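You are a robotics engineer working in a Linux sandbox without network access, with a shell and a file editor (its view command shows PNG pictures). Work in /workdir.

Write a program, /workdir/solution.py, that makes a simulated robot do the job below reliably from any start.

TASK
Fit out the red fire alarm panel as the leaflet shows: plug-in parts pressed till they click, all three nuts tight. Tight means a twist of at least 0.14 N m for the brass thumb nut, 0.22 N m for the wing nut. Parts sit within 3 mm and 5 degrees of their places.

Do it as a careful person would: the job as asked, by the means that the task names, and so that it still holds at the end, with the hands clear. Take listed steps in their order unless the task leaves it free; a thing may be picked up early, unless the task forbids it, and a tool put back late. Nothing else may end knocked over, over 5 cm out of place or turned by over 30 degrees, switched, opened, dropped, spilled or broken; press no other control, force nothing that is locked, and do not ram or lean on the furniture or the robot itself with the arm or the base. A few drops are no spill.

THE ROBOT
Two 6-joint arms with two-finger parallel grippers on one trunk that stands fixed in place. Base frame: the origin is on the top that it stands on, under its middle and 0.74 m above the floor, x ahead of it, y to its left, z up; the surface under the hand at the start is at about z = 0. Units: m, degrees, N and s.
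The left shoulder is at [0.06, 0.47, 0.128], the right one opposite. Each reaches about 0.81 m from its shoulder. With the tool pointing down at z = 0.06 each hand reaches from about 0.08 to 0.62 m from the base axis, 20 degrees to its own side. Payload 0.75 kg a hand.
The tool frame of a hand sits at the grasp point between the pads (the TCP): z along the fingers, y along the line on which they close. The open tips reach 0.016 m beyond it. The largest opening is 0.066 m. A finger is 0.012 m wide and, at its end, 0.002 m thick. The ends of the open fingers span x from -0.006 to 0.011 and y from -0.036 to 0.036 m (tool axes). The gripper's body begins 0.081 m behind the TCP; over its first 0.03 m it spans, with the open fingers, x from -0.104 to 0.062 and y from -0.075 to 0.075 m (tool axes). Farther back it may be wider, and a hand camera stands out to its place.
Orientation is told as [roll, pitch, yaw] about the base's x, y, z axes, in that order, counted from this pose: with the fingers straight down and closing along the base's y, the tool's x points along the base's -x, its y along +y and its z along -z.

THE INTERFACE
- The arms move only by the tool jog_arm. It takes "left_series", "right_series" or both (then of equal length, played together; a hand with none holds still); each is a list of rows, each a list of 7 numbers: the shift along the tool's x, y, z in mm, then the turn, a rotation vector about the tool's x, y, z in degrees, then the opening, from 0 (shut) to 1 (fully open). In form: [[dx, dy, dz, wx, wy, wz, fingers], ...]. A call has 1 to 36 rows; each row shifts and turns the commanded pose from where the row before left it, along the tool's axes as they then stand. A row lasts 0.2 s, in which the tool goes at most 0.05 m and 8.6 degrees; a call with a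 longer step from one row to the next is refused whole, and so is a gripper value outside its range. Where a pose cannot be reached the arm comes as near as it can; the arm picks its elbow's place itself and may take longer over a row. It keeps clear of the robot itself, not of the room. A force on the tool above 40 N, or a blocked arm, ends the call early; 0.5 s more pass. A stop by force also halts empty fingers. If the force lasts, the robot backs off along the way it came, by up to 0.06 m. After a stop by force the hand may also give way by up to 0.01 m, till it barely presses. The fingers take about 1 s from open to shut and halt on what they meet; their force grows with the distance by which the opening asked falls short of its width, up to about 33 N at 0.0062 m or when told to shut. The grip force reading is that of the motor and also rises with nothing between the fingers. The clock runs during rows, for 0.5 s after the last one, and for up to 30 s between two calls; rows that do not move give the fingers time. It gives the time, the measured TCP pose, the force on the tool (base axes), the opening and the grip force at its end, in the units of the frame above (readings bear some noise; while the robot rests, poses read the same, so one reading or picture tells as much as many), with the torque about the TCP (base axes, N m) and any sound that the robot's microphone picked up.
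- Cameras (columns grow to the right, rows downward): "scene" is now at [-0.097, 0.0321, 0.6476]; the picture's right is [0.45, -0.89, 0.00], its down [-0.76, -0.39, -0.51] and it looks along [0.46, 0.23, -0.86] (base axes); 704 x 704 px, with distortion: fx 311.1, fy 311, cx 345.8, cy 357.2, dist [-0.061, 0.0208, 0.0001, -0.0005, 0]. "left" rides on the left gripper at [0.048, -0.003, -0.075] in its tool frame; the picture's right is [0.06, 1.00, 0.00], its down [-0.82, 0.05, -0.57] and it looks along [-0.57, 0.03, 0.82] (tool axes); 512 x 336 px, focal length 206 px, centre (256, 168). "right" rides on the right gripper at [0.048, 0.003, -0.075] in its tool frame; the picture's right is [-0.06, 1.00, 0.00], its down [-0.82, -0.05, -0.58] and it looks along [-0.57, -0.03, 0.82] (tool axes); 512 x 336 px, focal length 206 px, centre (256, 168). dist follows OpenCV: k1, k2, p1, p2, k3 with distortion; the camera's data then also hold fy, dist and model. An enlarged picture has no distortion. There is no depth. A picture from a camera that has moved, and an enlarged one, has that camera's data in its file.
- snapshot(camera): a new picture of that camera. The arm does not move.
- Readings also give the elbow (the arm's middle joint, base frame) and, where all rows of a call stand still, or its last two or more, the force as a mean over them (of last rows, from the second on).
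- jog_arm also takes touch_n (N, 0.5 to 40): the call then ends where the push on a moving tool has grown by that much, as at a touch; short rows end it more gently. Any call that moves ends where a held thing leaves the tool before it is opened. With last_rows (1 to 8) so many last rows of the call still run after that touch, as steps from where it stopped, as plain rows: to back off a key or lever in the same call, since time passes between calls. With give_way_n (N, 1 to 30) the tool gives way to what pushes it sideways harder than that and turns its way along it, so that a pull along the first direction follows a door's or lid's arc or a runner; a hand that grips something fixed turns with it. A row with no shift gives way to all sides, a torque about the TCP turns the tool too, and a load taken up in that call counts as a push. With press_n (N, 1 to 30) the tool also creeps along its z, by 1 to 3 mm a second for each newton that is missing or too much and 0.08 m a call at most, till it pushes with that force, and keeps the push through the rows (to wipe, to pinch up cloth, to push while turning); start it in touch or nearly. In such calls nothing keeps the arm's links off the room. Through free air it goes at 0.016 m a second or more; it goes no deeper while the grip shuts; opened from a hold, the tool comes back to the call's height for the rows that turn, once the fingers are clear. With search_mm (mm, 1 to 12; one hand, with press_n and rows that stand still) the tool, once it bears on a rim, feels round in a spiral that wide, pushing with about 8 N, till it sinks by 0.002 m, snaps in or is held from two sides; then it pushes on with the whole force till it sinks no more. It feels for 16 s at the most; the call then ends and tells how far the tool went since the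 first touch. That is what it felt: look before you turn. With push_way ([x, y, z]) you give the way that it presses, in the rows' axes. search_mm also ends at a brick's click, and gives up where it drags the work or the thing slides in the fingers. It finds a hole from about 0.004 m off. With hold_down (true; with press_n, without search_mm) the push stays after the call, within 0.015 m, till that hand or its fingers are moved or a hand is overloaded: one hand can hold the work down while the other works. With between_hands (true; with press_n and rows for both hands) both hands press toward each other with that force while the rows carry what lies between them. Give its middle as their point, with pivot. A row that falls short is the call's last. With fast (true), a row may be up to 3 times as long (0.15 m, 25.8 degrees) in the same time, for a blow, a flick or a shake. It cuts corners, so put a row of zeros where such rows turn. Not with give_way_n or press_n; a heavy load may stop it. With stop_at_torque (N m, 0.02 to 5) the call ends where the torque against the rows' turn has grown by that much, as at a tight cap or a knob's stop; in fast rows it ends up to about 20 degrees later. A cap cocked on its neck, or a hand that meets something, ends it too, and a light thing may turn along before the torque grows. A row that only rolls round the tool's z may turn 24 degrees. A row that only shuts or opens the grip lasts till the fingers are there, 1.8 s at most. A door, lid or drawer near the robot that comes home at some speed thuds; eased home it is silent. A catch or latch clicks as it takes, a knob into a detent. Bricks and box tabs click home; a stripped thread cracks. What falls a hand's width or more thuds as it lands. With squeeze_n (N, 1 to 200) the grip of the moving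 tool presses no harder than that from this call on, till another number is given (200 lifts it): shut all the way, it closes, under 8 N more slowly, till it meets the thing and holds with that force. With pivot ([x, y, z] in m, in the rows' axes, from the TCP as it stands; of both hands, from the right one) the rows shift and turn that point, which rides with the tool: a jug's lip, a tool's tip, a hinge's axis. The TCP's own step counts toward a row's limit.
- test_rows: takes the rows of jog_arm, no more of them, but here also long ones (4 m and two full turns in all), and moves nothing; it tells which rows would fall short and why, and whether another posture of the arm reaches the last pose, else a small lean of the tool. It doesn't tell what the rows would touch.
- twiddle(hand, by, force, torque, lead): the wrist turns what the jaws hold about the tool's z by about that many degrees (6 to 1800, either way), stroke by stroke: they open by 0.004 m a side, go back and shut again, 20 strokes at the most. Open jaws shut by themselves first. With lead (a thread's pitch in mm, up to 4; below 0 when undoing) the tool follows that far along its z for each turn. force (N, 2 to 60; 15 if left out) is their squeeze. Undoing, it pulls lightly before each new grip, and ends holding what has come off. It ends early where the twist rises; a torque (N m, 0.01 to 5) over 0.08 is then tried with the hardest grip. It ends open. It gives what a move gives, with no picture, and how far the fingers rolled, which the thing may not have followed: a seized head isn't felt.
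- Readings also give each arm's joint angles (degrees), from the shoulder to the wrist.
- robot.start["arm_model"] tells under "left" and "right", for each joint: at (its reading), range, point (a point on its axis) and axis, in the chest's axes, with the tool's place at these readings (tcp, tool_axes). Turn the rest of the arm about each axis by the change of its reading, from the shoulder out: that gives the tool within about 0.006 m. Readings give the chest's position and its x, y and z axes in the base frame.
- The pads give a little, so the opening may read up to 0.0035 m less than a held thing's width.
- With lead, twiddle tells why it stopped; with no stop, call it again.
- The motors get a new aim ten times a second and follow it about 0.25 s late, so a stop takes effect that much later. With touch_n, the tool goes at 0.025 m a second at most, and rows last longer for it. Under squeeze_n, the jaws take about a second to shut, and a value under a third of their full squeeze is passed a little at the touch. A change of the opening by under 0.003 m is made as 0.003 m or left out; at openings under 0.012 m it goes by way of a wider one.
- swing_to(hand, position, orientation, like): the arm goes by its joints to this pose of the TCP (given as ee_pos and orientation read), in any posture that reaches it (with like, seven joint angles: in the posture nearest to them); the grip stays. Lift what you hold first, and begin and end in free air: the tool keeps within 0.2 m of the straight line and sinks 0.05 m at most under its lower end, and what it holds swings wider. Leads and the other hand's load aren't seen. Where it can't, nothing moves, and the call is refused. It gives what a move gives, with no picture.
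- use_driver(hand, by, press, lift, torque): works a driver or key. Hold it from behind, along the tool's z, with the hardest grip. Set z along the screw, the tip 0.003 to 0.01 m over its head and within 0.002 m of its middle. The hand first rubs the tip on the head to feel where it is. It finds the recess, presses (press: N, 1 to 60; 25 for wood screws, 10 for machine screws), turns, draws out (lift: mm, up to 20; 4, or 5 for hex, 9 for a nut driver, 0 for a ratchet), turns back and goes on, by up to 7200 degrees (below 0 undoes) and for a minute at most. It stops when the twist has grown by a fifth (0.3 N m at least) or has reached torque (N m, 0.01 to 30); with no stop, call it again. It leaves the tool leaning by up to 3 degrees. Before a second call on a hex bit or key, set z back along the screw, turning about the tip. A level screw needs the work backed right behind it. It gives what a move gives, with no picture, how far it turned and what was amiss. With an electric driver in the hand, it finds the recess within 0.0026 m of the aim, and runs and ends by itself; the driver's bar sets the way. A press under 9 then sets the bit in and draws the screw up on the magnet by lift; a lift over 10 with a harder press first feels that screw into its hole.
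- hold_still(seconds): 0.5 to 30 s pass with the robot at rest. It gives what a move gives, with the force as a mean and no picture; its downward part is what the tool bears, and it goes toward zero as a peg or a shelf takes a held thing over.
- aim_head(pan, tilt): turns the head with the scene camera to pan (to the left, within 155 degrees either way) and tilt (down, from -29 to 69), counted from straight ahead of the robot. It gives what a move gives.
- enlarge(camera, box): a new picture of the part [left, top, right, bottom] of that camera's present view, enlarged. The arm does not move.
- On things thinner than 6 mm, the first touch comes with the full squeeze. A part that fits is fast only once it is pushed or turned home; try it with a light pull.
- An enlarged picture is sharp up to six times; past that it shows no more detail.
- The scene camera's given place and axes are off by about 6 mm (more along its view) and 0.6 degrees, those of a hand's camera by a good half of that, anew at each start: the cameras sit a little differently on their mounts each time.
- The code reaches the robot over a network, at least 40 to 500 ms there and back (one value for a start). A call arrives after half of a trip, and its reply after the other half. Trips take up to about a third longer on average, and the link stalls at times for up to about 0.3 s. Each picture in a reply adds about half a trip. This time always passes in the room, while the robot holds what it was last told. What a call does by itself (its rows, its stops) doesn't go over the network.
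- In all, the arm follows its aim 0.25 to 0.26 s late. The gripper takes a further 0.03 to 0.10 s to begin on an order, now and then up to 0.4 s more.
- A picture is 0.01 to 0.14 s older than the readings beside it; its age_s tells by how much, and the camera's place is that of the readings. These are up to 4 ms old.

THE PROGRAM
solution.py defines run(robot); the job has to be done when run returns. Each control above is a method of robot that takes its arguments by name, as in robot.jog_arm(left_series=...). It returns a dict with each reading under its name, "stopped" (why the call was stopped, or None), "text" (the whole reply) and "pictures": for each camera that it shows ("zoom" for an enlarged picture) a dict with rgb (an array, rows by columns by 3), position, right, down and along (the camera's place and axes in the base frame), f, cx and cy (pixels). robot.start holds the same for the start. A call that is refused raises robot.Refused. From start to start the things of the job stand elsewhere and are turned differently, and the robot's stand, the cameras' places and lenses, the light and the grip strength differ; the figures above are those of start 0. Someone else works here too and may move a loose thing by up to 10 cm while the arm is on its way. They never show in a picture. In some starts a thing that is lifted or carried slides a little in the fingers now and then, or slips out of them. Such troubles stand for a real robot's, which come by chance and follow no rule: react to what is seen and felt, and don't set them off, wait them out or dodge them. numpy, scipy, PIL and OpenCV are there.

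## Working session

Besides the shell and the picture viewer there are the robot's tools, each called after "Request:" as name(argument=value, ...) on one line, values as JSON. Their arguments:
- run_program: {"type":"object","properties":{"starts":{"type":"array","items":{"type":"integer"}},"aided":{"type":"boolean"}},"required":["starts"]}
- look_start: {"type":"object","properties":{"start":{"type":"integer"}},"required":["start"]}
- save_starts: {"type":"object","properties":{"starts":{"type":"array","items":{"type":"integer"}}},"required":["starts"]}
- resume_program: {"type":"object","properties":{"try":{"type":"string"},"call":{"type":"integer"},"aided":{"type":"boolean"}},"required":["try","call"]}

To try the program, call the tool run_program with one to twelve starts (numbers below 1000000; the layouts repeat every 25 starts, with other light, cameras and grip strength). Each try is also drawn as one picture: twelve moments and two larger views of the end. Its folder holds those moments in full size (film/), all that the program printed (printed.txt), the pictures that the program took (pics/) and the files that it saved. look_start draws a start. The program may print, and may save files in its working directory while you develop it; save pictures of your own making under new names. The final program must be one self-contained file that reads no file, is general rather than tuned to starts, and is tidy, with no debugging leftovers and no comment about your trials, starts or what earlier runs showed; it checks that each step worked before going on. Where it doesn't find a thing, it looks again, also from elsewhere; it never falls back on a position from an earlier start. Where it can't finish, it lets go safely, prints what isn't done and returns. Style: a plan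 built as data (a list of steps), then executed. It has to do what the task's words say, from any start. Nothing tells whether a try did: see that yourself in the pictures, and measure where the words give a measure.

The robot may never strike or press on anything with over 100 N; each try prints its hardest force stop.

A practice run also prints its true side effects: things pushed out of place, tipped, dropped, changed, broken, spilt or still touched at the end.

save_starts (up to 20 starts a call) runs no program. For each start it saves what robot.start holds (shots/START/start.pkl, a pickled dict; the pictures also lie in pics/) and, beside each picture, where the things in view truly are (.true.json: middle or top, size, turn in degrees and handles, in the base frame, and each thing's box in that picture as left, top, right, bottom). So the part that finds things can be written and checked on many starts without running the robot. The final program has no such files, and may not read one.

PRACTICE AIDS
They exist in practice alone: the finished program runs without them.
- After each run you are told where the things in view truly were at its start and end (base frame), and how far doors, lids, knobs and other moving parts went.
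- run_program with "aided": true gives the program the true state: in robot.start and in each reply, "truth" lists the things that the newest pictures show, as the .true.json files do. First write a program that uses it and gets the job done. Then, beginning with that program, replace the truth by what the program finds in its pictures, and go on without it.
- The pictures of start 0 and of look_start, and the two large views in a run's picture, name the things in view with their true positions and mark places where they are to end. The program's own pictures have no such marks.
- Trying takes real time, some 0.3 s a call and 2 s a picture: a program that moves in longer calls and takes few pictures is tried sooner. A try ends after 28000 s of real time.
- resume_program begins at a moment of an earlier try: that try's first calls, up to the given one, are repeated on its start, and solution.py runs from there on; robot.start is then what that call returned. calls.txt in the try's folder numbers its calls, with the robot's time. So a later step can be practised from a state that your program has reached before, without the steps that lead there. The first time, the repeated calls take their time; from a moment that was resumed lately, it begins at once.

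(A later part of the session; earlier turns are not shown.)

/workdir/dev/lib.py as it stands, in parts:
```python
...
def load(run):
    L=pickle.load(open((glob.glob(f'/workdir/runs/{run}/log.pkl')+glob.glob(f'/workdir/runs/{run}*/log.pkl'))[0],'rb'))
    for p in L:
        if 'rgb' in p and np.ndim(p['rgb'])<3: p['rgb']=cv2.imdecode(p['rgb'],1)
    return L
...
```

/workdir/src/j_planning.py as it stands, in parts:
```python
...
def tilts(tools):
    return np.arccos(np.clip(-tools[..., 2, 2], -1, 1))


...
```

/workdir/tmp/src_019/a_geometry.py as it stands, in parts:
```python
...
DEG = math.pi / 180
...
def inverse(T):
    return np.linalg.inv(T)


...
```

```bash
cd /workdir; a=$(grep -n "^STEP 18 " runs/020_start5/trace.txt | cut -d: -f1); b=$(grep -n "^STEP 19 " runs/020_start5/trace.txt | cut -d: -f1); sed -n ${a},${b}p runs/020_start5/trace.txt | grep -v "swing" | cut -c1-175 | head -130
```

```text
STEP 18 strap 0.0223s
 route strap r seat  cost 2.5 w=33 cpu 25
   228s l n=19 d=[-47.  527.9 197.5] err=[-4.5  0.8  0.7 -0.  -0.5 -0.3] F=[8.8 0.6 7.8]   
 * examine
   234s r n=18 d=[ 204.9  448.5 -196. ] err=[-0.8  1.   0.6  0.2  0.4 -0. ] F=[-12.6 -17.6  -2.2]   
  sight #59 [0.87, 0.87, 0.87, 0.83] [ 0.3 -0.2  0.  -0.   0.1  0.2] at [503.1 -64.3   6.2] low 0.1
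 route strap r seat  cost 2.4 w=33 cpu 25
 * pick
   239s r n=12 d=[ 54.2 -18.5 -46.6] err=[-0.8  1.5 -0.1 -0.  -0.1  0. ] F=[-14.5 -11.9  -0.1]   
  sight #60 [0.85, 0.85, 0.85, 0.75] [ 0.1  1.   1.8  0.2  0.  -0.1] at [503.2 -63.2   8. ] low 1.7
   242s r n=3 d=[  0.4  -0.3 -20.5] err=[-0.2  0.3  1.5 -0.  -0.3 -0.1] F=[4.6 3.9 5.6]   
  sight #61 [0.86, 0.77] [-0.   0.   0.   0.1  0.   0. ] at [503.1 -63.2   8. ] low 1.6
   244s r n=1 d=[ 0.6 -0.7 -7.6] err=[ 0.5 -0.4 -0.6  0.   0.3 -0.1] F=[-0.9  0.   5. ]   
   245s r n=1 d=[-0.1  0.1 -6.1] err=[ 0.3 -0.3  0.9 -0.2  0.1  0.1] F=[4.8 3.6 5.5]   
   246s r n=1 d=[-0.1  0.7 -3. ] err=[ 0.2  0.4  1.  -0.1  0.2  0.1] F=[4.1 2.8 6. ]   
   247s r n=1 d=[-0.1 -0.1 -0.9] err=[0.1 0.2 0.1 0.  0.1 0.1] F=[-8.3 -6.7  1.6]   
   grip 0 -> 32.6 33.0 moved [ 0.1  0.2 -0.2  0.  -0.1  0.2] 
   250s r n=5 d=[-2.   0.1 36.9] err=[-2.   0.1 -3.1 -0.4  0.4  0.5] F=[-3.1 -1.2 -9.4]   
  held #62 [0.83] [ 0.   0.   0.4 -0.   0.2  0.2] o=32.6
 route strap r seat  cost 0.8 w=33 cpu 26
 * insert
   !! stopped in row 4 (right hand): the held thing left the tool; the commanded pose is now the measured one [] [429.4 -49.7  97.4] [ 45.1  37.1  61.6  11.2  72.3 131.6]
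   253s r n=11 d=[-72.   20.7  40.8] err=[146.9 -70.3 -17.2  -0.4   0.5   0.8] F=[4.5 3.4 1.4]  stopped in row 4 (right hand): the held thing left the tool; the commanded pose
TROUBLE the right arm was stopped: stopped in row 4 (right hand): the held thing left the tool; the commanded pose is now the measured one #62 [0.83]
 * recover
   grip 0 -> 0.0 25.8 moved [0. 0. 0. 0. 0. 0.] 
 * note_fall
   grip 40 -> 40.1 0.0 moved [-0.4  0.4  0.2  0.1  0.1  0. ] 
   258s r n=1 d=[ 0.3  0.1 -0.1] err=[ 0.3  0.1 -0.1  0.  -0.1 -0. ] F=[12.5 12.4  2.6]   
   260s r n=5 d=[ 1.1 -0.6 28.8] err=[ 1.1 -0.6 -1.2 -0.3  0.  -0.1] F=[-1.4 -3.1 -9.1]   
 * seek
   264s r n=14 d=[-51.1   7.4  58.1] err=[-0.8  0.1  0.9 -0.1 -0.1 -0. ] F=[ 3.7  4.7 -4.8]   
 * survey
   272s r n=17 d=[-138.4 -454.4  113.5] err=[ 0.8  3.4 -1.7 -0.2 -0.1 -0.2] F=[ 9.4 -0.1  7. ]   
 survey #75 missing ['strap']
   292s r n=17 d=[  96.3  486.7 -116.1] err=[ 3.5 -0.6 -1.3 -0.1  0.2 -0.3] F=[ -9.4 -17.9  -5.8]   
   298s r n=11 d=[  50.3 -364.9    9.6] err=[ 3.8  2.9  1.5 -0.1 -0.4  0.2] F=[13.2  4.6  2.7]   
 route strap r seat  cost 2.2 w=33 cpu 35
 * examine
   306s r n=13 d=[  86.   218.4 -105.7] err=[-1.2 -0.4 -0.7  0.   0.2 -0.2] F=[-15.1 -11.6  -1.5]   
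  sight #83 [0.19, 0.2, 0.18, 0.17, 0.17, 0.21, 0.18, 0.17, 0.17, 0.26, 0.36, 0.34, 0.21, 0.2, 0.52] [  -1.4    8.9   -2.7    0.2  -21.2 -168.5] at [464.2 -82.3   0.7] low -13
 route strap r seat  cost 7.2 w=33 cpu 37
 * pick
   316s r n=29 d=[ 12.1 123.6 -23.2] err=[ 0.4  0.8  1.8  0.4 -0.8 -0.1] F=[3.6 2.6 4.9]   
   318s r n=1 d=[-0.5 -0.1 -4.4] err=[-0.3 -0.   0.1 -0.1 -0.2  0. ] F=[-21.2 -15.4  -0.5]   
   319s r n=2 d=[ 0.5  0.3 -7.3] err=[ 0.1  0.2  0.8  0.1 -0.4  0.2] F=[5.4 4.3 5.5]   
  sight #84 [0.65, 0.64, 0.65] [ 2.  -2.8 14.2  0.1 -0.  -1. ] at [466.2 -85.1  14.9] low 1.0
 route strap r station askew cost 10.2 w=54.0 cpu 40
 * pick
   324s r n=2 d=[ 2.2 -0.9  7.7] err=[ 2.2 -0.9 -0.3 -0.2  0.  -0.1] F=[ 3.1  3.5 -4.4]   
   326s r n=3 d=[  1.3 -32.6   3.2] err=[ 1.  -1.1 -3.4 -0.2  0.2 -0. ] F=[22.3 14.2 -2.3]   
  sight #85 [0.57, 0.57, 0.57] [-0.2 -1.8 -2.  -0.2  0.   0.2] at [466.1 -87.   12.9] low -0.8
   329s r n=2 d=[-3.6 -1.  -8. ] err=[ 0.7 -0.6 -1.1 -0.2 -0.3  0.3] F=[22.1 12.4 -3.7]   
  sight #86 [0.58, 0.58, 0.58] [-0.7  0.2 -2.4  0.5  0.1 -0.1] at [465.4 -86.7  10.5] low -3.9
   330s r n=1 d=[-2.4  0.3 -6.4] err=[ 1.  -0.5  0.6 -0.3 -0.1 -0.2] F=[21.5 12.3 -2.9]   
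   331s r n=1 d=[-2.5  0.  -6. ] err=[ 1.  -0.7  1.  -0.1 -0.  -0.2] F=[19.7 11.6 -2.9]   
   332s r n=1 d=[-1.9  1.  -4.6] err=[ 1.3 -0.   2.2 -0.1  0.1 -0.2] F=[19.8 11.2 -2. ]   
   333s r n=1 d=[-1.4  0.4 -4.4] err=[ 1.6  0.2  2.4  0.2 -0.2 -0.1] F=[15.1  8.8 -3.8]   
   334s r n=1 d=[-2.1  0.3 -3.8] err=[ 1.1  0.3  2.8  0.1  0.  -0.1] F=[17.7 10.  -3.2]   
   335s r n=1 d=[ 0.2  0.6 -4.3] err=[ 2.7  0.6  2.7  0.3 -0.6 -0.4] F=[-1.9 -2.5  7.1]   
   336s r n=1 d=[-0.1 -0.1  0. ] err=[ 2.7  0.5  3.1  0.4 -0.6 -0.2] F=[-5.4 -4.2  5.1]   
   337s r n=1 d=[ 0.  -0.1  0. ] err=[ 2.7  0.4  3.2  0.6 -0.6 -0.2] F=[0.2 0.2 5.7]   
   338s r n=1 d=[ 0. -0. -0.] err=[ 2.7  0.3  3.2  0.6 -0.5 -0.3] F=[ 0.5 -0.1  5.2]   
TROUBLE the fingers did not get round the strap #86 [0.58, 0.58, 0.58]
 * recover
   339s r n=1 d=[1.4 0.5 1. ] err=[ 1.4  0.5  1.   0.1 -0.1 -0.1] F=[11.7  7.4  0.6]   
   341s r n=5 d=[ 1.3  0.2 28.9] err=[ 1.3  0.2 -1.1 -0.2  0.1 -0.3] F=[-0.1  1.8 -7.5]   
 route strap r station askew cost 10.8 w=48.0 cpu 45
 * pick
   354s r n=32 d=[ 11.6 -22.1  10.9] err=[ 0.6  1.6  1.  -0.1 -0.1 -0. ] F=[4.6 1.6 5.5]   
  sight #87 [0.54, 0.56, 0.58] [ -1.4 -16.8   2.1  -0.7   0.1   0.8] at [ 463.9 -103.5   12.6] low -1.0
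 route strap r seat  cost 8.1 w=33 cpu 46
 * pick
   358s r n=6 d=[-3.6 17.1  0.5] err=[-1.   0.8 -1.  -0.1 -0.2 -0.2] F=[-21.3 -15.4  -2.3]   
  sight #88 [0.53, 0.53, 0.53] [ 0.6 -1.   3.1  0.7 -0.2 -0.7] at [ 464.6 -104.5   15.7] low 1.4
   361s r n=3 d=[ -1.9  -2.8 -11.9] err=[ 0.2 -0.6 -1.9 -0.4 -0.2 -0.2] F=[30.  21.6  0.4]   
  sight #89 [0.51, 0.51, 0.52] [ 0.   0.5 -1.9 -0.1 -0.3 -0.1] at [ 464.6 -103.9   13.8] low -0.3
   362s r n=1 d=[-0.9  1.2 -3.7] err=[ 0.5  0.1 -0.7  0.1 -0.   0.1] F=[30.4 21.5  0.2]   
   363s r n=1 d=[-3.1  0.3 -6.9] err=[ 0.   0.5  0.1  0.  -0.   0. ] F=[28.3 19.6 -0.6]   
   364s r n=1 d=[-1.  -0.7 -5.9] err=[ 1.2 -0.2  1.1  0.  -0.1 -0.1] F=[27.6 20.4 -1.6]   
   365s r n=1 d=[-2.6  0.1 -6.5] err=[ 0.5 -0.1  0.5 -0.1 -0.  -0.2] F=[27.2 20.6 -0.6]   
   366s r n=1 d=[-0.9  0.7 -2.1] err=[ 1.4  0.5  3.9  0.1 -0.2  0. ] F=[20.1 14.2 -1.9]   
   367s r n=1 d=[-0.   0.   0.2] err=[ 1.3  0.5  4.1  0.1 -0.2  0.1] F=[17.1 13.2 -2.4]   
   368s r n=1 d=[-0.1  0.1  0.1] err=[ 1.2  0.6  4.2  0.1 -0.2  0.1] F=[17.6 12.2 -2. ]   
   369s r n=1 d=[-0.   0.1  0.2] err=[ 1.2  0.7  4.4  0.1 -0.3  0.1] F=[16.4 11.6 -1.4]   
TROUBLE the fingers did not get round the strap #89 [0.51, 0.51, 0.52]
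 * recover
   370s r n=1 d=[-0.5 -0.2 -0.3] err=[-0.5 -0.2 -0.3  0.1  0.1  0. ] F=[-13.3 -10.7  -4.8]   
   372s r n=5 d=[ 0.4 -0.5 29.3] err=[ 0.4 -0.5 -0.7 -0.2  0.   0.2] F=[-2.8 -3.1 -7.2]   
 route strap r station askew cost 10.6 w=54.0 cpu 51
 * pick
   379s r n=7 d=[ 11.7 -62.5   9.1] err=[-0.4 -0.4  1.1  0.1 -0.1 -0.1] F=[19.8  9.6 -2.7]   
  sight #90 [0.51, 0.54, 0.55] [-1.  -2.1 -0.1  0.5  0.1  0.6] at [ 463.6 -106.1   13.7] low -1.1
   382s r n=3 d=[-2.2 -2.2 -7.8] err=[ 0.6 -1.2  0.5 -0.1 -0.2 -0. ] F=[3.3 2.1 6. ]   
  sight #91 [0.5, 0.51, 0.46] [-0.  -1.2 -1.  -1.3  0.3  0. ] at [ 463.6 -107.3   12.7] low -0.6
   384s r n=1 d=[-2.7  0.2 -6.9] err=[ 0.  -0.3  0.1 -0.2  0.1  0.1] F=[1.6 0.2 3.8]   
   385s r n=1 d=[-1.5  0.7 -6.7] err=[ 1.1  0.1  0.3  0.1 -0.2  0. ] F=[4.4 1.  5.7]   
   386s r n=1 d=[-2.   0.4 -6.8] err=[ 1.6  0.3  0.2  0.1 -0.2 -0.2] F=[4.3 2.1 5.7]   
   386s r n=1 d=[-3.   0.3 -6.1] err=[ 1.1  0.3  0.9  0.1 -0.1 -0.2] F=[4.5 1.8 5.2]   
   387s r n=1 d=[-2.7  0.7 -5.9] err=[ 0.6  0.7  1.1 -0.  -0.2  0.2] F=[3.9 1.5 4.6]   
   388s r n=1 d=[-0.2 -0.3 -1.7] err=[ 0.5  0.3 -0.2 -0.  -0.2 -0. ] F=[5.6 2.2 6.7]   
   grip 0 -> 11.6 33.3 moved [-8.4  4.8 -1.4  0.4  0.1  2.3] 
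   grip 61 -> 59.8 0.1 moved [ 6.9 -4.8  1.6 -0.2  0.7 -2.7] 
TROUBLE the fingers missed the strap #91 [0.5, 0.51, 0.46]
 * recover
   397s r n=1 d=[-0.2  0.2  0.2] err=[-0.2  0.2  0.2  0.   0.1 -0.1] F=[ 1.3 -1.1  2. ]   
   399s r n=5 d=[-1.4 -0.5 28. ] err=[-1.4 -0.5 -2.  -0.2  0.1  0.1] F=[-0.1  0.6 -8.4]   
 route strap r seat  cost 4.6 w=33 cpu 51
 * examine
   406s r n=25 d=[-12.5  60.5  56.5] err=[-0.3  1.4 -0.8 -0.1  0.2  0.1] F=[-16.5 -13.2  -2.7]   
  sight #93 [0.15, 0.4, 0.41, 0.11, 0.12, 0.12, 0.11, 0.21, 0.15, 0.37, 0.36, 0.41, 0.2, 0.21, 0.16] [ 6.6 15.   1.  -0.  -0.1  1. ] at [470.2 -92.3  13.7] low 0.4
 route strap r station askew cost 11.2 w=50.0 cpu 56
 * pick
   419s r n=26 d=[ 34.3   8.  -33.8] err=[ 0.8 -0.2  2.9 -0.2 -0.3  0. ] F=[ 0.7 -0.2  4.3]   
   420s r n=1 d=[-0.4 -0.4 -2.2] err=[ 0.4 -0.6  0.5 -0.2 -0.2  0.2] F=[5.1 1.7 5.5]   
   422s r n=2 d=[-0.2 -0.2 -8.1] err=[ 0.2 -0.9  0.4 -0.3 -0.3  0.1] F=[4.8 1.7 5.5]   
  sight #94 [0.1, 0.08, 0.11, 0.18, 0.18, 0.19, 0.19, 0.15, 0.15, 0.24, 0.12, 0.27, 0.16, 0.53, 0.33] [-16.6  -7.   -1.8 -10.5 -42.6   4.8] at [453.6 -99.3  11.9] low -12.2
 route strap r seat  cost 2.2 w=33 cpu 58
 * examine
   426s r n=8 d=[-31.6 -95.6  20.7] err=[-1.8  0.4 -2.1 -0.   0.6 -0.3] F=[14.4 10.8 -2.2]   
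  sight #96 [0.27, 0.25, 0.25, 0.15, 0.16, 0.15, 0.18, 0.17, 0.17, 0.18, 0.19, 0.25, 0.34, 0.29, 0.52] [-0.2  3.  13.7 -5.3 14.  -7. ] at [453.4 -96.3  25.6] low -1.1
 route strap r seat  cost 1.3 w=33 cpu 59
 * pick
   432s r n=7 d=[-10.4  78.  -12. ] err=[ 1.2  1.9  0.3 -0.1 -0.1  0.2] F=[0.9 0.3 4.5]   
  sight #97 [0.4, 0.4, 0.4, 0.16, 0.13, 0.13, 0.15, 0.39, 0.37, 0.18, 0.19, 0.59, 0.15, 0.13, 0.5] [  20.6    0.9   -1.4   18.5   13.5 -174.8] at [474.  -95.4  24.3] low -10.0
 route strap r seat  cost 2.2 w=33 cpu 61
 * examine
   436s r n=3 d=[ 32.4 -72.9  29.7] err=[-1.   0.5  1.   0.1 -0.  -0. ] F=[-1.5 -0.9 -7.7]   
  sight #99 [0.31, 0.14, 0.05, 0.16, 0.2, 0.15, 0.16, 0.12, 0.12, 0.54, 0.54, 0.45, 0.49, 0.5, 0.21] [-22.3   3.1 -21.9 -47.5  -0.5  -5.1] at [451.7 -92.3   2.4] low -31.8
 route strap r seat  cost 2.2 w=33 cpu 62
```

```bash
cd /workdir && cat dev/show.py; python3 dev/show.py 020_start5 63n 64n 83 84 87 93
```

```text
"""show.py RUN idx [idx..] [RUN idx..]; idx suffix: b=before state, n=no overlay; -> tmp/a.jpg"""
exec(open('/workdir/dev/lib.py').read())
KINDS={k.name:k for k in list(globals().values()) if isinstance(k,Kind)}
def bodies(p,key):
    out=[]
    for n,T,h,g,f in p.get(key,p['before']):
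        if h==p['side'] and h: out.append((KINDS[n].shape,p['tool']@g))
        elif T is not None and not h and n not in('leaflet',): out.append((KINDS[n].shape,T))
    return out
def picture(p,mode=''):
    v=view_of(p);B=[] if 'n' in mode else [b for b in bodies(p,'before' if 'b' in mode else 'after') if v.inside(v.pixels(apply(b[1],b[0].points))).any()]
    im=draw(v,B,1);return cv2.resize(im,(512,336)) if im.shape[0]!=336 and 's' not in mode else im
if __name__=='__main__':
    ims=[]
    for a in sys.argv[1:]:
        if 'start' in a: L=load(a);continue
        i=int(a.rstrip('bns'));im=picture(L[i],a);cv2.putText(im,a+' '+L[i].get('tag',''),(4,14),0,.5,(255,255,0));ims.append(im)
    n=2 if len(ims)<5 else 3;ims+=[0*ims[0]]*(-len(ims)%n)
    cv2.imwrite('/workdir/tmp/a.jpg',np.vstack([np.hstack(ims[i:i+n]) for i in range(0,len(ims),n)])[...,::-1],[1,90])
```

View /workdir/tmp/a.jpg

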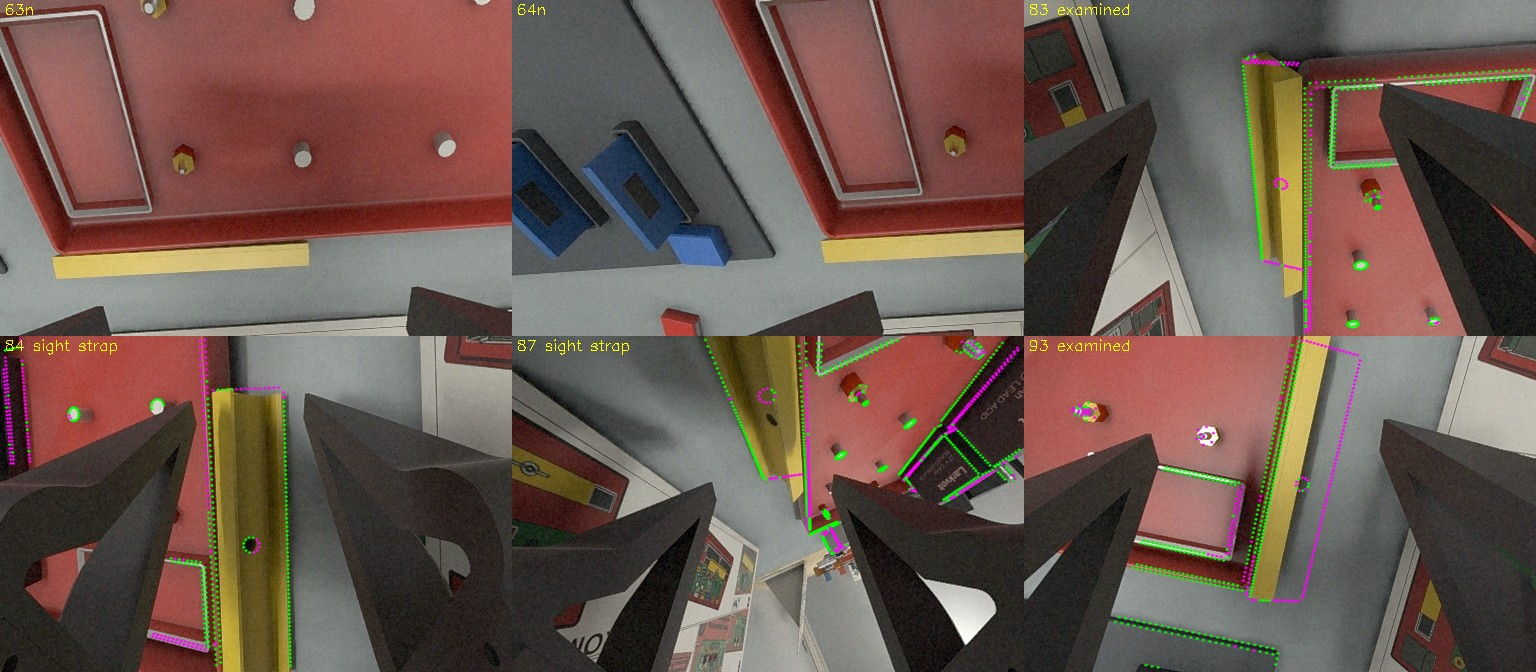

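```bash
cd /workdir && for k in 0 6 9; do echo "== $k"; a=$(grep -n "^STEP 19 " runs/020_start$k/trace.txt | cut -d: -f1); sed -n "${a},\$p" runs/020_start$k/trace.txt | grep -v "swing\| n=\|roll\|seated\|panel" | cut -c1-150 | awk '/tighten/{exit} {print}' | grep -v "^ \* \(pick\|examine\|recover\)" | sed 's/\[0\.[0-9, .]*, \(0\.[0-9]*, 0\.[0-9]*\)\]/[..\1]/'; done
```

```text
== 0
STEP 19 wing nut 0.0338s
 route wing nut l seat  cost inf w=35.5 cpu 35
  sight #68 [..0.32, 0.56] [ 0.6 -0.2  0.4 -2.   4.8 -0.6] at [602.4   0.9   8.3] low 0.7
 route wing nut l station askew cost 30.4 w=34.0 cpu 37
  sight #69 [..0.62, 0.49] [-0.8  0.2  0.8 -0.1  0.5 -0.4] at [601.6   1.2   9.1] low 1.5
  sight #70 [0.62, 0.55] [ 0.3 -0.1 -0.2  0.  -0.1  0. ] at [601.9   1.1   8.9] low 1.3
TROUBLE the fingers did not get round the wing nut #70 [0.62, 0.55]
 route wing nut r station askew cost 30.3 w=34.0 cpu 38
  sight #71 [..0.73, 0.45] [ 3.   1.1  2.3  1.2  0.7 -0.4] at [604.9   2.2  11.2] low 3.7
  sight #72 [0.71, 0.31] [ 0.   0.  -0.  -0.1  0.1 -0. ] at [604.9   2.2  11.2] low 3.7
   grip 0 -> 10.6 33.5 moved [ 1.1  0.   0.5  0.  -0.2  0.2] 
 route wing nut r station askew cost 6.8 w=13.0 cpu 40
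 * set_down
  let go [ 0.   0.  -0.5  0.2 -0.  -0. ]
   grip 20 -> 20.5 0.0 moved [ 0.1  0.1  0.2  0.  -0.1 -0.1] 
 route wing nut l seat  cost 3.1 w=35.5 cpu 40
  sight #76 [..0.41, 0.62] [ -6.4  13.1  -0.1 -12.5  -5.2  -1.9] at [153.4 -46.8   7.4] low -0.1
 route wing nut r station  cost 8.8 w=35.5 cpu 42
  sight #77 [..0.56, 0.56] [ 2.  -1.6  0.3 -0.7 -2.4  3.8] at [155.4 -48.4   7.7] low -0.2
  sight #78 [..0.55, 0.55] [-0.4  0.   1.4 -1.9  0.4 -0.1] at [155.  -48.4   9.1] low 1.4
   grip 0 -> 34.3 33.0 moved [ 0.1  0.3  0.3  0.  -0.1 -0. ] 
TROUBLE the wing nut is not in the fingers #78 [..0.55, 0.55]
   grip 0 -> 22.8 33.2 moved [ 0.2  0.4  0.6  0.1 -0.1 -0. ] 
 * note_fall
   grip 42 -> 42.9 0.0 moved [0.1 0.4 0.8 0.1 0.  0.1] 
 * seek
 route wing nut l station  cost 8.5 w=35.5 cpu 44
  sight #83 [..0.73, 0.73] [-3.3  2.1  0.2  0.2  0.6  0.1] at [161.7 -43.1   6.3] low 0.1
 route wing nut l station  cost 8.2 w=35.5 cpu 45
  sight #84 [..0.56, 0.56] [ 0.7 -0.8  0.2 -0.2  1.  -0.8] at [162.3 -44.    6.5] low 0.4
  sight #85 [..0.57, 0.57] [-0.1 -0.1 -0.2  0.2  0.5 -0.2] at [162.3 -44.1   6.3] low 0.3
   grip 0 -> 34.7 32.8 moved [ 0.1 -0.   0.2 -0.1 -0.   0.1] 
  held #86 [0.62] [ 0.3 -0.4 -0.3 -0.1 -1.3 -1.4] o=34.7
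 route wing nut l station  cost 4.6 w=35.5 cpu 46
 * set_down
  held #87 [..0.46, 0.47] [ 0.4 -0.1 -0.9  0.6 -1.3 -0.1] o=34.7
  let go [ 0.   0.   3.9  0.  33.7 -0.1]
   grip 42 -> 42.6 0.1 moved [ 0.1 -0.3  0.4 -0.2  0.   0.1] 
 route wing nut l seat  cost 0.8 w=35.5 cpu 47
  sight #89 [..0.71, 0.69] [-0.8  0.2  0.1 -0.   0.   0.5] at [155.2 120.1   9.2] low 0.1
 route wing nut l seat  cost 0.6 w=35.5 cpu 47
  sight #90 [..0.69, 0.68] [ 0.4 -0.2 -0.1  0.  -0.  -0. ] at [155.6 119.9   9.1] low 0.0
  sight #91 [0.61, 0.61] [-0.1 -0.3 -0.   0.  -0.   0.1] at [155.5 119.6   9.1] low 0.0
   grip 0 -> 34.7 33.1 moved [-0.1  0.2 -0.5  0.1  0.   0.1] 
  held #92 [0.69] [ 0.8 -0.1 -1.  -0.3 -0.2  0.1] o=34.7
 route wing nut l seat  cost 0.6 w=35.5 cpu 47
 * insert
  held #93 [0.72] [ 0.1 -0.  -0.3  0.4 -0.2  0.2] o=34.7
  held #94 [0.68] [ 0.1 -0.1 -0.1  0.2 -0.   0.2] o=34.7
  held #95 [0.65] [-0.  -0.   0.1 -0.   0.3 -0.2] o=34.7
  entered h 6.7 tilt 15
  let go [ 0.1 -0.2  0.   0.   0.1  0.2]
   grip 42 -> 42.6 0.0 moved [0. 0. 0. 0. 0. 0.] 
== 6
STEP 19 wing nut 0.0360s
 route wing nut r seat  cost 4.4 w=35.5 cpu 36
  sight #93 [..0.58, 0.58] [-3.8  2.8  4.2 -0.6 -0.4  0.6] at [ 306.  -417.    11.9] low 4.2
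 route wing nut r seat  cost 3.1 w=35.5 cpu 36
  sight #94 [..0.57, 0.57] [ 0.3 -0.7  2.3  0.2  1.9  1.6] at [ 306.3 -417.7   14.2] low 6.5
  sight #95 [..0.56, 0.56] [-0.  -0.1  0.1  0.8  0.3  0.1] at [ 306.2 -417.8   14.3] low 6.4
   !! stopped in row 2 (right hand): the held thing left the tool; the commanded pose is now the measured one [] [ 323.1 -419.4   21.6] [  0.9  28.1 1
   grip 0 -> 0.0 24.1 moved [ 1.1  0.1  1.9  0.  -0.5 -0.2] stopped in row 2 (right hand): the held thing left the tool; the commanded pose is now the
   grip 42 -> 42.9 0.1 moved [ 0.1  0.  -0.  -0.  -0.  -0. ] 
TROUBLE the fingers missed the wing nut #95 [..0.56, 0.56]
 route wing nut r seat  cost 5.1 w=35.5 cpu 37
  sight #97 [..0.58, 0.36] [ -7.2  -8.6  -2.2  -2.2  -0.5 -16.4] at [ 299.1 -426.4   12.1] low 4.6
 route wing nut r station  cost 7.4 w=35.5 cpu 38
  sight #98 [..0.64, 0.64] [-2.6 -6.7 -2.  -4.9 -0.5  0.4] at [ 296.4 -433.1   10.1] low 2.4
 route wing nut r station  cost 7.0 w=35.5 cpu 39
  sight #99 [..0.61, 0.61] [-0.   0.5 -0.6 -1.  -0.3 -0.1] at [ 296.4 -432.6    9.5] low 1.7
  sight #100 [..0.6, 0.59] [ 0.   0.2 -0.3  1.1  0.4 -0.1] at [ 296.4 -432.4    9.1] low 1.4
   grip 0 -> 34.7 31.0 moved [ 0.  -0.1  0.1 -0.  -0.1  0. ] 
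  held #101 [0.58] [-0.1  0.3  0.3  0.4  1.3  0. ] o=34.7
 route wing nut r station  cost 4.7 w=35.5 cpu 40
 * set_down
  held #102 [0.65] [ 0.7 -0.3 -1.6  0.1 -2.  -0.1] o=34.7
  let go [  0.    0.    4.6 -16.8 -29.3  -0.2]
   grip 42 -> 42.7 0.2 moved [ 0.1 -0.4 -0.1 -0.1 -0.2  0.1] 
 route wing nut r seat  cost 0.7 w=35.5 cpu 41
  sight #104 [..0.65, 0.63] [-0.1 -0.2  0.1 -0.  -0.  -0.4] at [ 164.4 -161.7    9.2] low 0.1
 route wing nut r seat  cost 0.6 w=35.5 cpu 41
  sight #105 [..0.34, 0.49] [ 0.5 -0.2 -0.   0.   0.  -0.3] at [ 164.8 -161.9    9.2] low 0.1
  sight #106 [..0.48, 0.47] [ 0.  -0.1  0.  -0.   0.   0.1] at [ 164.9 -162.     9.2] low 0.1
   grip 0 -> 34.7 31.4 moved [ 0.3 -0.1 -0.1 -0.1 -0.1 -0. ] 
  held #107 [..0.34, 0.34] [ 0.7  0.1 -0.8 -0.3 -0.4 -0.3] o=34.7
 route wing nut r seat  cost 0.5 w=35.5 cpu 41
 * insert
  held #108 [0.58] [-0.1 -0.  -0.2  0.5 -0.3  0.3] o=34.7
  held #109 [..0.39, 0.38] [-0.1  0.   0.1 -0.2  0.3  0.1] o=34.7
  held #110 [..0.38, 0.38] [ 0.1  0.  -0.3  0.1 -0.7  0.1] o=34.7
  entered h 7.2 tilt 1
  let go [-0.7  0.1  0.  -0.1  0.9 -0.3]
   grip 42 -> 42.7 0.1 moved [ 0.2  0.1  0.2 -0.  -0.1 -0. ] 
== 9
STEP 19 wing nut 0.0294s
 route wing nut l seat  cost 4.2 w=35.5 cpu 40
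  sight #68 [..0.73, 0.64] [-1.1  1.   2.1 -0.5 -0.3  0.3] at [224.8 -92.4  14.4] low 6.9
 route wing nut l seat  cost 3.9 w=35.5 cpu 40
  sight #69 [..0.72, 0.65] [-0.7 -0.7 -0.3  0.5 -0.1  0.3] at [224.1 -93.   14.1] low 6.6
  sight #70 [0.7, 0.66] [ 0.3 -0.  -0.4  0.4  1.2  0. ] at [224.4 -93.1  13.7] low 6.2
   grip 0 -> 0.0 23.3 moved [-0.   0.1  0.8 -0.1  0.1  0.2] 
   grip 42 -> 42.5 0.0 moved [-0.2 -0.1 -0.  -0.1  0.1  0. ] 
TROUBLE the fingers missed the wing nut #70 [0.7, 0.66]
 route wing nut r station  cost 4.9 w=35.5 cpu 42
TROUBLE the wing nut is not where it was #72 [..0.23, 0.19]
 * survey
 survey #82 missing []
 route wing nut r station  cost 13.8 w=35.5 cpu 48
  sight #84 [..0.68, 0.68] [-1.  -0.   2.7  0.5 -0.5 -0.8] at [255.6 -69.6  14.1] low 7.7
 route wing nut r station  cost 14.1 w=35.5 cpu 49
  sight #85 [..0.77, 0.75] [ 0.2 -0.7  1.3 -0.8 -0.3  0.1] at [255.9 -70.2  15.4] low 8.9
  sight #86 [0.77] [-0.  -0.   0.2  0.3  0.6  0.3] at [255.8 -70.3  15.6] low 9.3
   grip 0 -> 34.6 32.8 moved [ 0.1  0.1 -0.5  0.1 -0.1  0. ] 
  held #87 [0.7] [ 0.4 -0.1  0.4  0.2 -0.1  0.4] o=34.6
 route wing nut r station  cost 11.2 w=35.5 cpu 50
 * set_down
  held #88 [0.64] [-0.3  0.1  0.3 -1.2 -0.7 -0.5] o=34.6
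  let go [ 0.   0.   2.6  0.1 -0.2  0. ]
   grip 42 -> 42.6 0.1 moved [-0.2  0.4  0.3  0.1  0.1 -0. ] 
 route wing nut r station  cost 7.3 w=35.5 cpu 51
  sight #90 [..0.65, 0.65] [-0.5  0.7  1.4  0.6  1.3  0.3] at [179.3 -59.2   7.5] low 1.4
 route wing nut r station  cost 7.3 w=35.5 cpu 53
  sight #91 [..0.69, 0.69] [ 1.2 -0.6 -0.4 -0.2 -0.8 -0.1] at [180.5 -59.8   7.1] low 1.0
  sight #92 [0.67] [ 0.1 -0.2  0.1 -0.1  0.2  0.3] at [180.6 -59.9   7.2] low 1.1
   grip 0 -> 34.6 33.0 moved [ 0.  -0.   0.1  0.1 -0.  -0.1] 
  held #93 [0.7] [ 0.6 -0.  -0.5  0.1  0.3  0.2] o=34.6
 route wing nut r station  cost 4.3 w=35.5 cpu 54
 * set_down
  held #94 [0.74] [ 0.1 -0.  -0.1  0.1 -0.2  0. ] o=34.6
  let go [  0.    0.    7.3 -28.8 -17.1  -0.1]
   grip 42 -> 42.6 0.1 moved [ 0.4 -0.5 -0.3 -0.1 -0.2  0.2] 
 route wing nut l seat  cost 0.8 w=35.5 cpu 54
  sight #96 [..0.67, 0.66] [ 0.6 -0.6  0.   0.   0.  -0.6] at [163.5  -3.7   9.2] low 0.0
 route wing nut l seat  cost 0.7 w=35.5 cpu 55
  sight #97 [..0.63, 0.62] [-0.2 -0.2 -0.  -0.  -0.   0.5] at [163.3  -3.9   9.1] low 0.0
  sight #98 [..0.53, 0.52] [ 0.1 -0.1  0.  -0.  -0.   0.2] at [163.4  -4.    9.2] low 0.1
   grip 0 -> 34.6 32.9 moved [-0.2 -0.2  0.  -0.   0.1  0. ] 
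  held #99 [0.59] [ 0.3 -0.  -0.9  0.1 -0.3 -0. ] o=34.6
 route wing nut l seat  cost 1.3 w=35.5 cpu 55
 * insert
  held #100 [0.71] [ 0.2 -0.  -0.3  0.4 -0.1  0.6] o=34.6
  held #101 [0.66] [ 0.1  0.1 -0.3 -0.5 -0.1 -0.4] o=34.6
  held #102 [0.64] [ 0.8  0.1 -2.2 -0.2  0.4 -0.1] o=34.6
  entered h 6.8 tilt 15
  let go [-0.7  0.1  0.   0.   0.2  0.1]
   grip 42 -> 42.6 0.1 moved [-0.   0.   0.1 -0.   0.  -0. ] 
```

```bash
cd /workdir && python3 dev/show.py 020_start6 95 100 020_start9 70 86 92 020_start0 78; for k in 6 9; do a=$(grep -n "TROUBLE the fingers missed the wing" runs/020_start$k/trace.txt | cut -d: -f1); sed -n $((a-12)),$((a))p runs/020_start$k/trace.txt | cut -c1-140; done; cat > tmp/t17.py <<'E'
exec(open('/workdir/dev/replay.py').read())
for run,i in(('020_start6',95),('020_start6',100),('020_start9',70),('020_start9',86),('020_start9',92),('020_start0',78),('020_start0',85)):
    p=load(run)[i];T=[s[1] for s in p['after'] if s[0]=='wing nut'][0];G=inverse(T)@p['tool']
    print(run,i,'nut zrow',T[2,:3].round(2),'tool tilt',round(float(tilts(p['tool'])/DEG)),'tool z in nut',G[:3,2].round(2),'y',G[:3,1].round(2),'x up',p['tool'][2,0].round(2))
E
python3 tmp/t17.py
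```

```text
   373s r n=3 d=[ -0.3   4.9 -12.2] err=[ 0.6 -0.2 -0.3  0.  -0.1  0. ] F=[-9.7 -0.1  2.7]   
  sight #95 [0.56, 0.56, 0.56] [-0.  -0.1  0.1  0.8  0.3  0.1] at [ 306.2 -417.8   14.3] low 6.4
   374s r n=1 d=[ 0.3  2.6 -6.2] err=[ 1.   0.2  0.7 -0.1 -0.4 -0.2] F=[-6.9 -0.2  3.1]   
   375s r n=1 d=[-1.   1.9 -6.5] err=[ 0.2 -0.3  0.5  0.1 -0.1 -0.2] F=[ 3.3 -0.9  4.9]   
   375s r n=1 d=[-0.1  2.5 -6.7] err=[ 0.2 -0.2  0.3  0.1 -0.2 -0.2] F=[ 3.3 -1.9  3.5]   
   376s r n=1 d=[-0.2  1.9 -6. ] err=[ 0.1 -0.7  0.4  0.1 -0.2 -0.2] F=[ 2.8 -1.1  4.9]   
   377s r n=1 d=[-0.2  0.2 -0.9] err=[-0.2  0.2  1.6 -0.2  0.  -0.1] F=[ 4.6 -2.2 11.7] push=2  
   378s r n=1 d=[0.1 0.  0. ] err=[ 0.1  0.   2.5 -0.1 -0.  -0. ] F=[ 2.8 -2.3 14.6] push=2  
   380s r n=1 d=[ 0.1  0.1 -0. ] err=[ 0.1  0.1 -0.  -0.1  0.1 -0.1] F=[-2.9 -0.3 -2. ]   
   !! stopped in row 2 (right hand): the held thing left the tool; the commanded pose is now the measured one [] [ 323.1 -419.4   21.6] [  0
   grip 0 -> 0.0 24.1 moved [ 1.1  0.1  1.9  0.  -0.5 -0.2] stopped in row 2 (right hand): the held thing left the tool; the commanded pose 
   grip 42 -> 42.9 0.1 moved [ 0.1  0.  -0.  -0.  -0.  -0. ] 
TROUBLE the fingers missed the wing nut #95 [0.56, 0.56, 0.56]
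   304s swing moved [ 0.3  0.5 -0.5] bias was [ 0.1 -0.1  0.1  0.1  0.  -0.1] 
  sight #69 [0.72, 0.72, 0.72, 0.65] [-0.7 -0.7 -0.3  0.5 -0.1  0.3] at [224.1 -93.   14.1] low 6.6
   306s l n=3 d=[ -0.3  -0.8 -19.7] err=[-0.7 -0.2 -0.5 -0.1  0.2 -0. ] F=[0.  1.8 4. ]   
  sight #70 [0.7, 0.66] [ 0.3 -0.  -0.4  0.4  1.2  0. ] at [224.4 -93.1  13.7] low 6.2
   307s l n=1 d=[ 0.8 -0.  -2. ] err=[-0.4 -0.   0.8  0.1 -0.  -0. ] F=[-1.8 21.9  0.1]   
   308s l n=1 d=[ 0.2  0.1 -6.6] err=[-0.2  0.   0.4  0.  -0.   0. ] F=[-1.7 16.   1.5]   
   309s l n=1 d=[ 0.5  1.  -7.9] err=[ 0.3  0.9 -0.9  0.1  0.1  0.3] F=[-0.9 -4.4  4.7]   
   310s l n=1 d=[ 0.1 -0.3 -3.2] err=[ 0.3  0.7  0.4 -0.1  0.1  0. ] F=[-0.2 -2.4  4.7]   
   312s l n=1 d=[-0.3  0.2 -2.7] err=[-0.3  0.2 -0.2  0.1 -0.  -0.1] F=[-1.3 -0.4  8.1] push=2  
   313s l n=1 d=[-0.1 -0.1 -0. ] err=[-0.1 -0.1 -0.   0.1 -0.  -0.2] F=[ 0.6 -0.3 -1.7]   
   grip 0 -> 0.0 23.3 moved [-0.   0.1  0.8 -0.1  0.1  0.2] 
   grip 42 -> 42.5 0.0 moved [-0.2 -0.1 -0.  -0.1  0.1  0. ] 
TROUBLE the fingers missed the wing nut #70 [0.7, 0.66]
020_start6 95 nut zrow [ 0.36  0.93 -0.01] tool tilt 49 tool z in nut [-0.01 -0.71 -0.7 ] y [ 1.   -0.01 -0.  ] x up 0.67
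020_start6 100 nut zrow [0.25 0.97 0.03] tool tilt 19 tool z in nut [-0.02 -0.97 -0.25] y [ 1.   -0.02 -0.  ] x up 0.22
020_start9 70 nut zrow [-0.  1. -0.] tool tilt 31 tool z in nut [ 0.   -0.86 -0.52] y [-1. -0. -0.] x up -0.52
020_start9 86 nut zrow [ 0.03  0.87 -0.49] tool tilt 2 tool z in nut [ 0.01 -0.87  0.49] y [-1.   -0.01 -0.  ] x up -0.0
020_start9 92 nut zrow [-0.    0.87 -0.5 ] tool tilt 47 tool z in nut [ 0.01 -0.96 -0.3 ] y [-1.   -0.01  0.  ] x up -0.73
020_start0 78 nut zrow [-0.28  0.96  0.02] tool tilt 12 tool z in nut [ 0.1  -0.99 -0.13] y [0.99 0.1  0.01] x up 0.1
020_start0 85 nut zrow [ 0.    0.86 -0.51] tool tilt 40 tool z in nut [-0.01 -0.98 -0.17] y [ 1.   -0.01 -0.  ] x up 0.65
```

View /workdir/tmp/a.jpg

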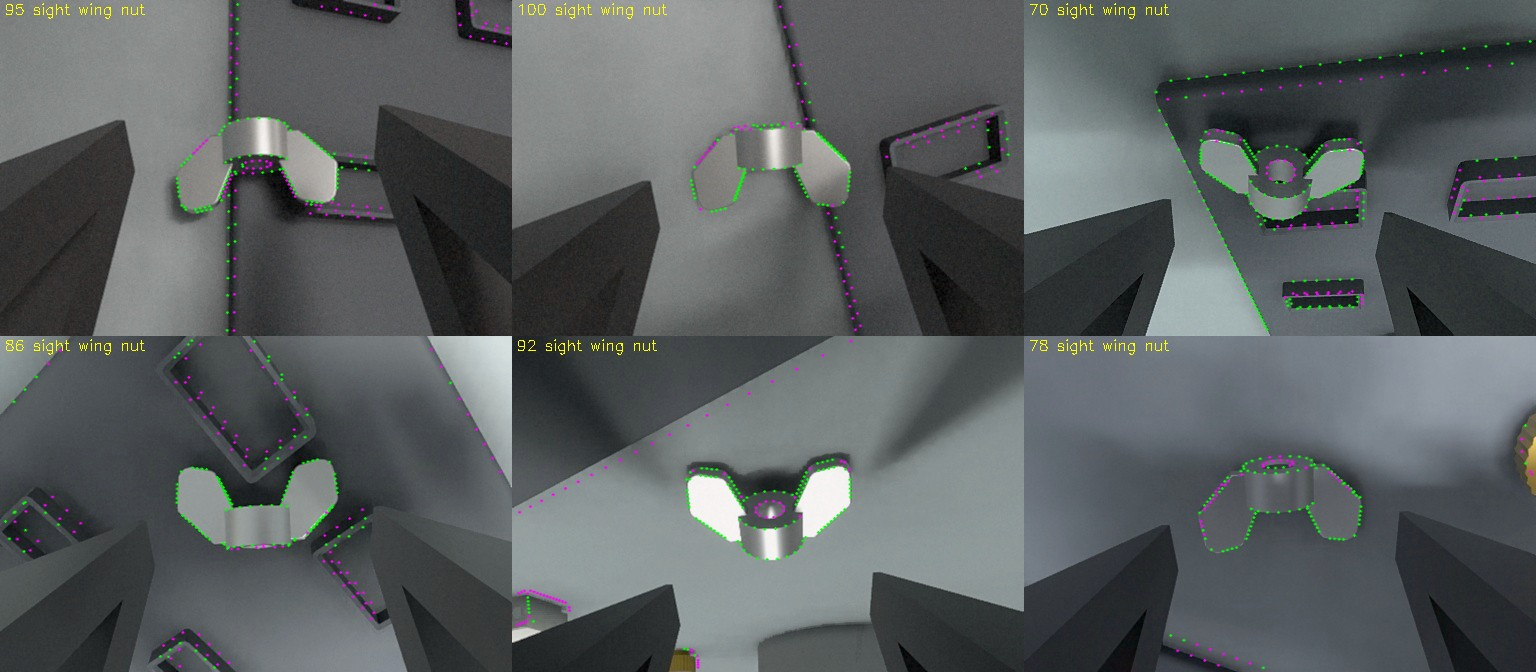

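```bash
cd /workdir && a=$(grep -n "^STEP 0 " runs/020_start1/trace.txt | cut -d: -f1); sed -n "${a},\$p" runs/020_start1/trace.txt | grep -v "swing\| n=" | cut -c1-150 | head -20; a=$(grep -n "TROUBLE the fingers did not get round the strap" runs/020_start11/trace.txt | cut -d: -f1); sed -n $((a-18)),$((a+12))p runs/020_start11/trace.txt | grep -v swing | cut -c1-140
```

```text
STEP 0 circuit board 0.0120s
 route circuit board l seat  cost 2.9 w=30 cpu 22
 * examine
  sight #41 [0.64, 0.64, 0.64] [  2.9   4.1 -10.5   1.3  -2.5  -1. ] at [173.8 294.8  24.8] low 0.7
 route circuit board l seat  cost 3.0 w=30 cpu 22
 * pick
TROUBLE the circuit board is not where it was #42 [0.2, 0.26, 0.22]
 * recover
 route circuit board l seat  cost 3.0 w=30 cpu 23
 * examine
TROUBLE the circuit board is not where it was #44 [0.21, 0.32, 0.26]
 * recover
 * survey
 survey #54 missing []
 route circuit board l seat  cost 3.4 w=30 cpu 27
 * examine
  sight #56 [0.62, 0.62, 0.62, 0.56] [ 1.1  2.4 -3.5 -0.4  2.2  0.6] at [116.5 293.9  18.1] low 1.0
 route circuit board l seat  cost 3.3 w=30 cpu 28
 * pick
  sight #57 [0.62, 0.62, 0.62, 0.5] [ 0.3 -0.1 -0.7  0.3 -0.2  0.1] at [116.8 293.7  17.4] low 0.4
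 route strap l seat  cost 5.7 w=33 cpu 47
 * examine
   360s l n=8 d=[200.   38.2   0.8] err=[ 0.5  0.7  7.2 -0.4 -0.6 -0. ] F=[ 1.  -0.4  4.9]   
  sight #86 [0.69, 0.69, 0.69, 0.69] [ 0.1 -0.5 -0.1  0.   0.2  0.1] at [494.7 -15.1   6.1] low 0.1
 route strap l seat  cost 5.6 w=33 cpu 48
 * pick
   363s l n=4 d=[ 15.1   2.4 -43.2] err=[-0.2  1.8  0.6 -0.  -0.1 -0.2] F=[-19.3  13.3  -1.4]   
  sight #87 [0.83, 0.83, 0.83, 0.8] [ 0.2  0.5  0.1  0.   0.  -0.3] at [494.9 -14.6   6.2] low 0.2
   366s l n=4 d=[  0.7  -0.  -25.7] err=[ 0.4  0.9 -0.1  0.4 -0.1  0. ] F=[0.  0.2 3.8]   
  sight #88 [0.79, 0.78] [ 0.1  0.2  0.2  0.  -0.   0. ] at [495.  -14.4   6.4] low 0.3
   367s l n=1 d=[ 0.4 -0.7 -5.3] err=[ 0.7  0.   1.7  0.2 -0.2 -0.1] F=[ 3.5 -1.6  4.6]   
   368s l n=1 d=[-1.   0.6 -6.1] err=[-0.4  0.6  0.9  0.2 -0.1 -0.3] F=[ 1.3 -2.1  6.2]   
   369s l n=1 d=[ 1.  -1.  -0.2] err=[ 0.6 -0.4  3.8 -0.1 -0.3 -0. ] F=[ 3.5 -2.4  7.3]   
   370s l n=1 d=[-0.   0.1 -0.6] err=[ 0.6 -0.3  3.3 -0.2 -0.4 -0.4] F=[ 5.5 -4.8  8.2]   
   371s l n=1 d=[-0.1 -0.  -0.2] err=[ 0.5 -0.3  3.1 -0.2 -0.4 -0.4] F=[ 3.5 -2.3  6.6]   
   372s l n=1 d=[-0.1 -0.1 -0.2] err=[ 0.4 -0.4  2.9 -0.2 -0.4 -0.4] F=[ 2.2 -2.5  7.6]   
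TROUBLE the fingers did not get round the strap #88 [0.79, 0.78]
 * recover
   372s l n=1 d=[ 0.2 -0.3  0.9] err=[ 0.2 -0.3  0.9 -0.  -0.1 -0. ] F=[-12.9   8.4  -2.6]   
   374s l n=5 d=[-0.4  0.2 27.4] err=[-0.4  0.2 -2.6  0.1  0.1  0.1] F=[-0.6  0.8 -8.5]   
 route strap l seat  cost 6.4 w=33 cpu 49
 * pick
   376s l n=2 d=[-0.2  0.2  5.8] err=[-0.2  0.2 -2.2  0.  -0.  -0.1] F=[-0.2  0.1 -8.2]   
   382s l n=28 d=[0.9 3.4 1.4] err=[ 0.7 -0.8  1.6  0.   0.  -0. ] F=[-22.9  19.8  -3.1]   
  sight #89 [0.84, 0.84, 0.84, 0.8] [ 0.2 -1.7 -0.3  0.   0.1  0. ] at [495.2 -16.1   6.1] low 0.0
   385s l n=3 d=[  0.1  -0.7 -22.1] err=[ 0.3  0.1  0.9 -0.1 -0.1 -0.1] F=[ 4.6 -3.3  5.8]   
  sight #90 [0.82, 0.79] [-0.  -0.   0.1  0.1  0.   0.1] at [495.2 -16.1   6.2] low 0.1
   386s l n=1 d=[-0.2  0.6 -5.1] err=[ 0.2  0.6  1.9 -0.  -0.1 -0.1] F=[ 4.4 -2.5  5.5]   
```

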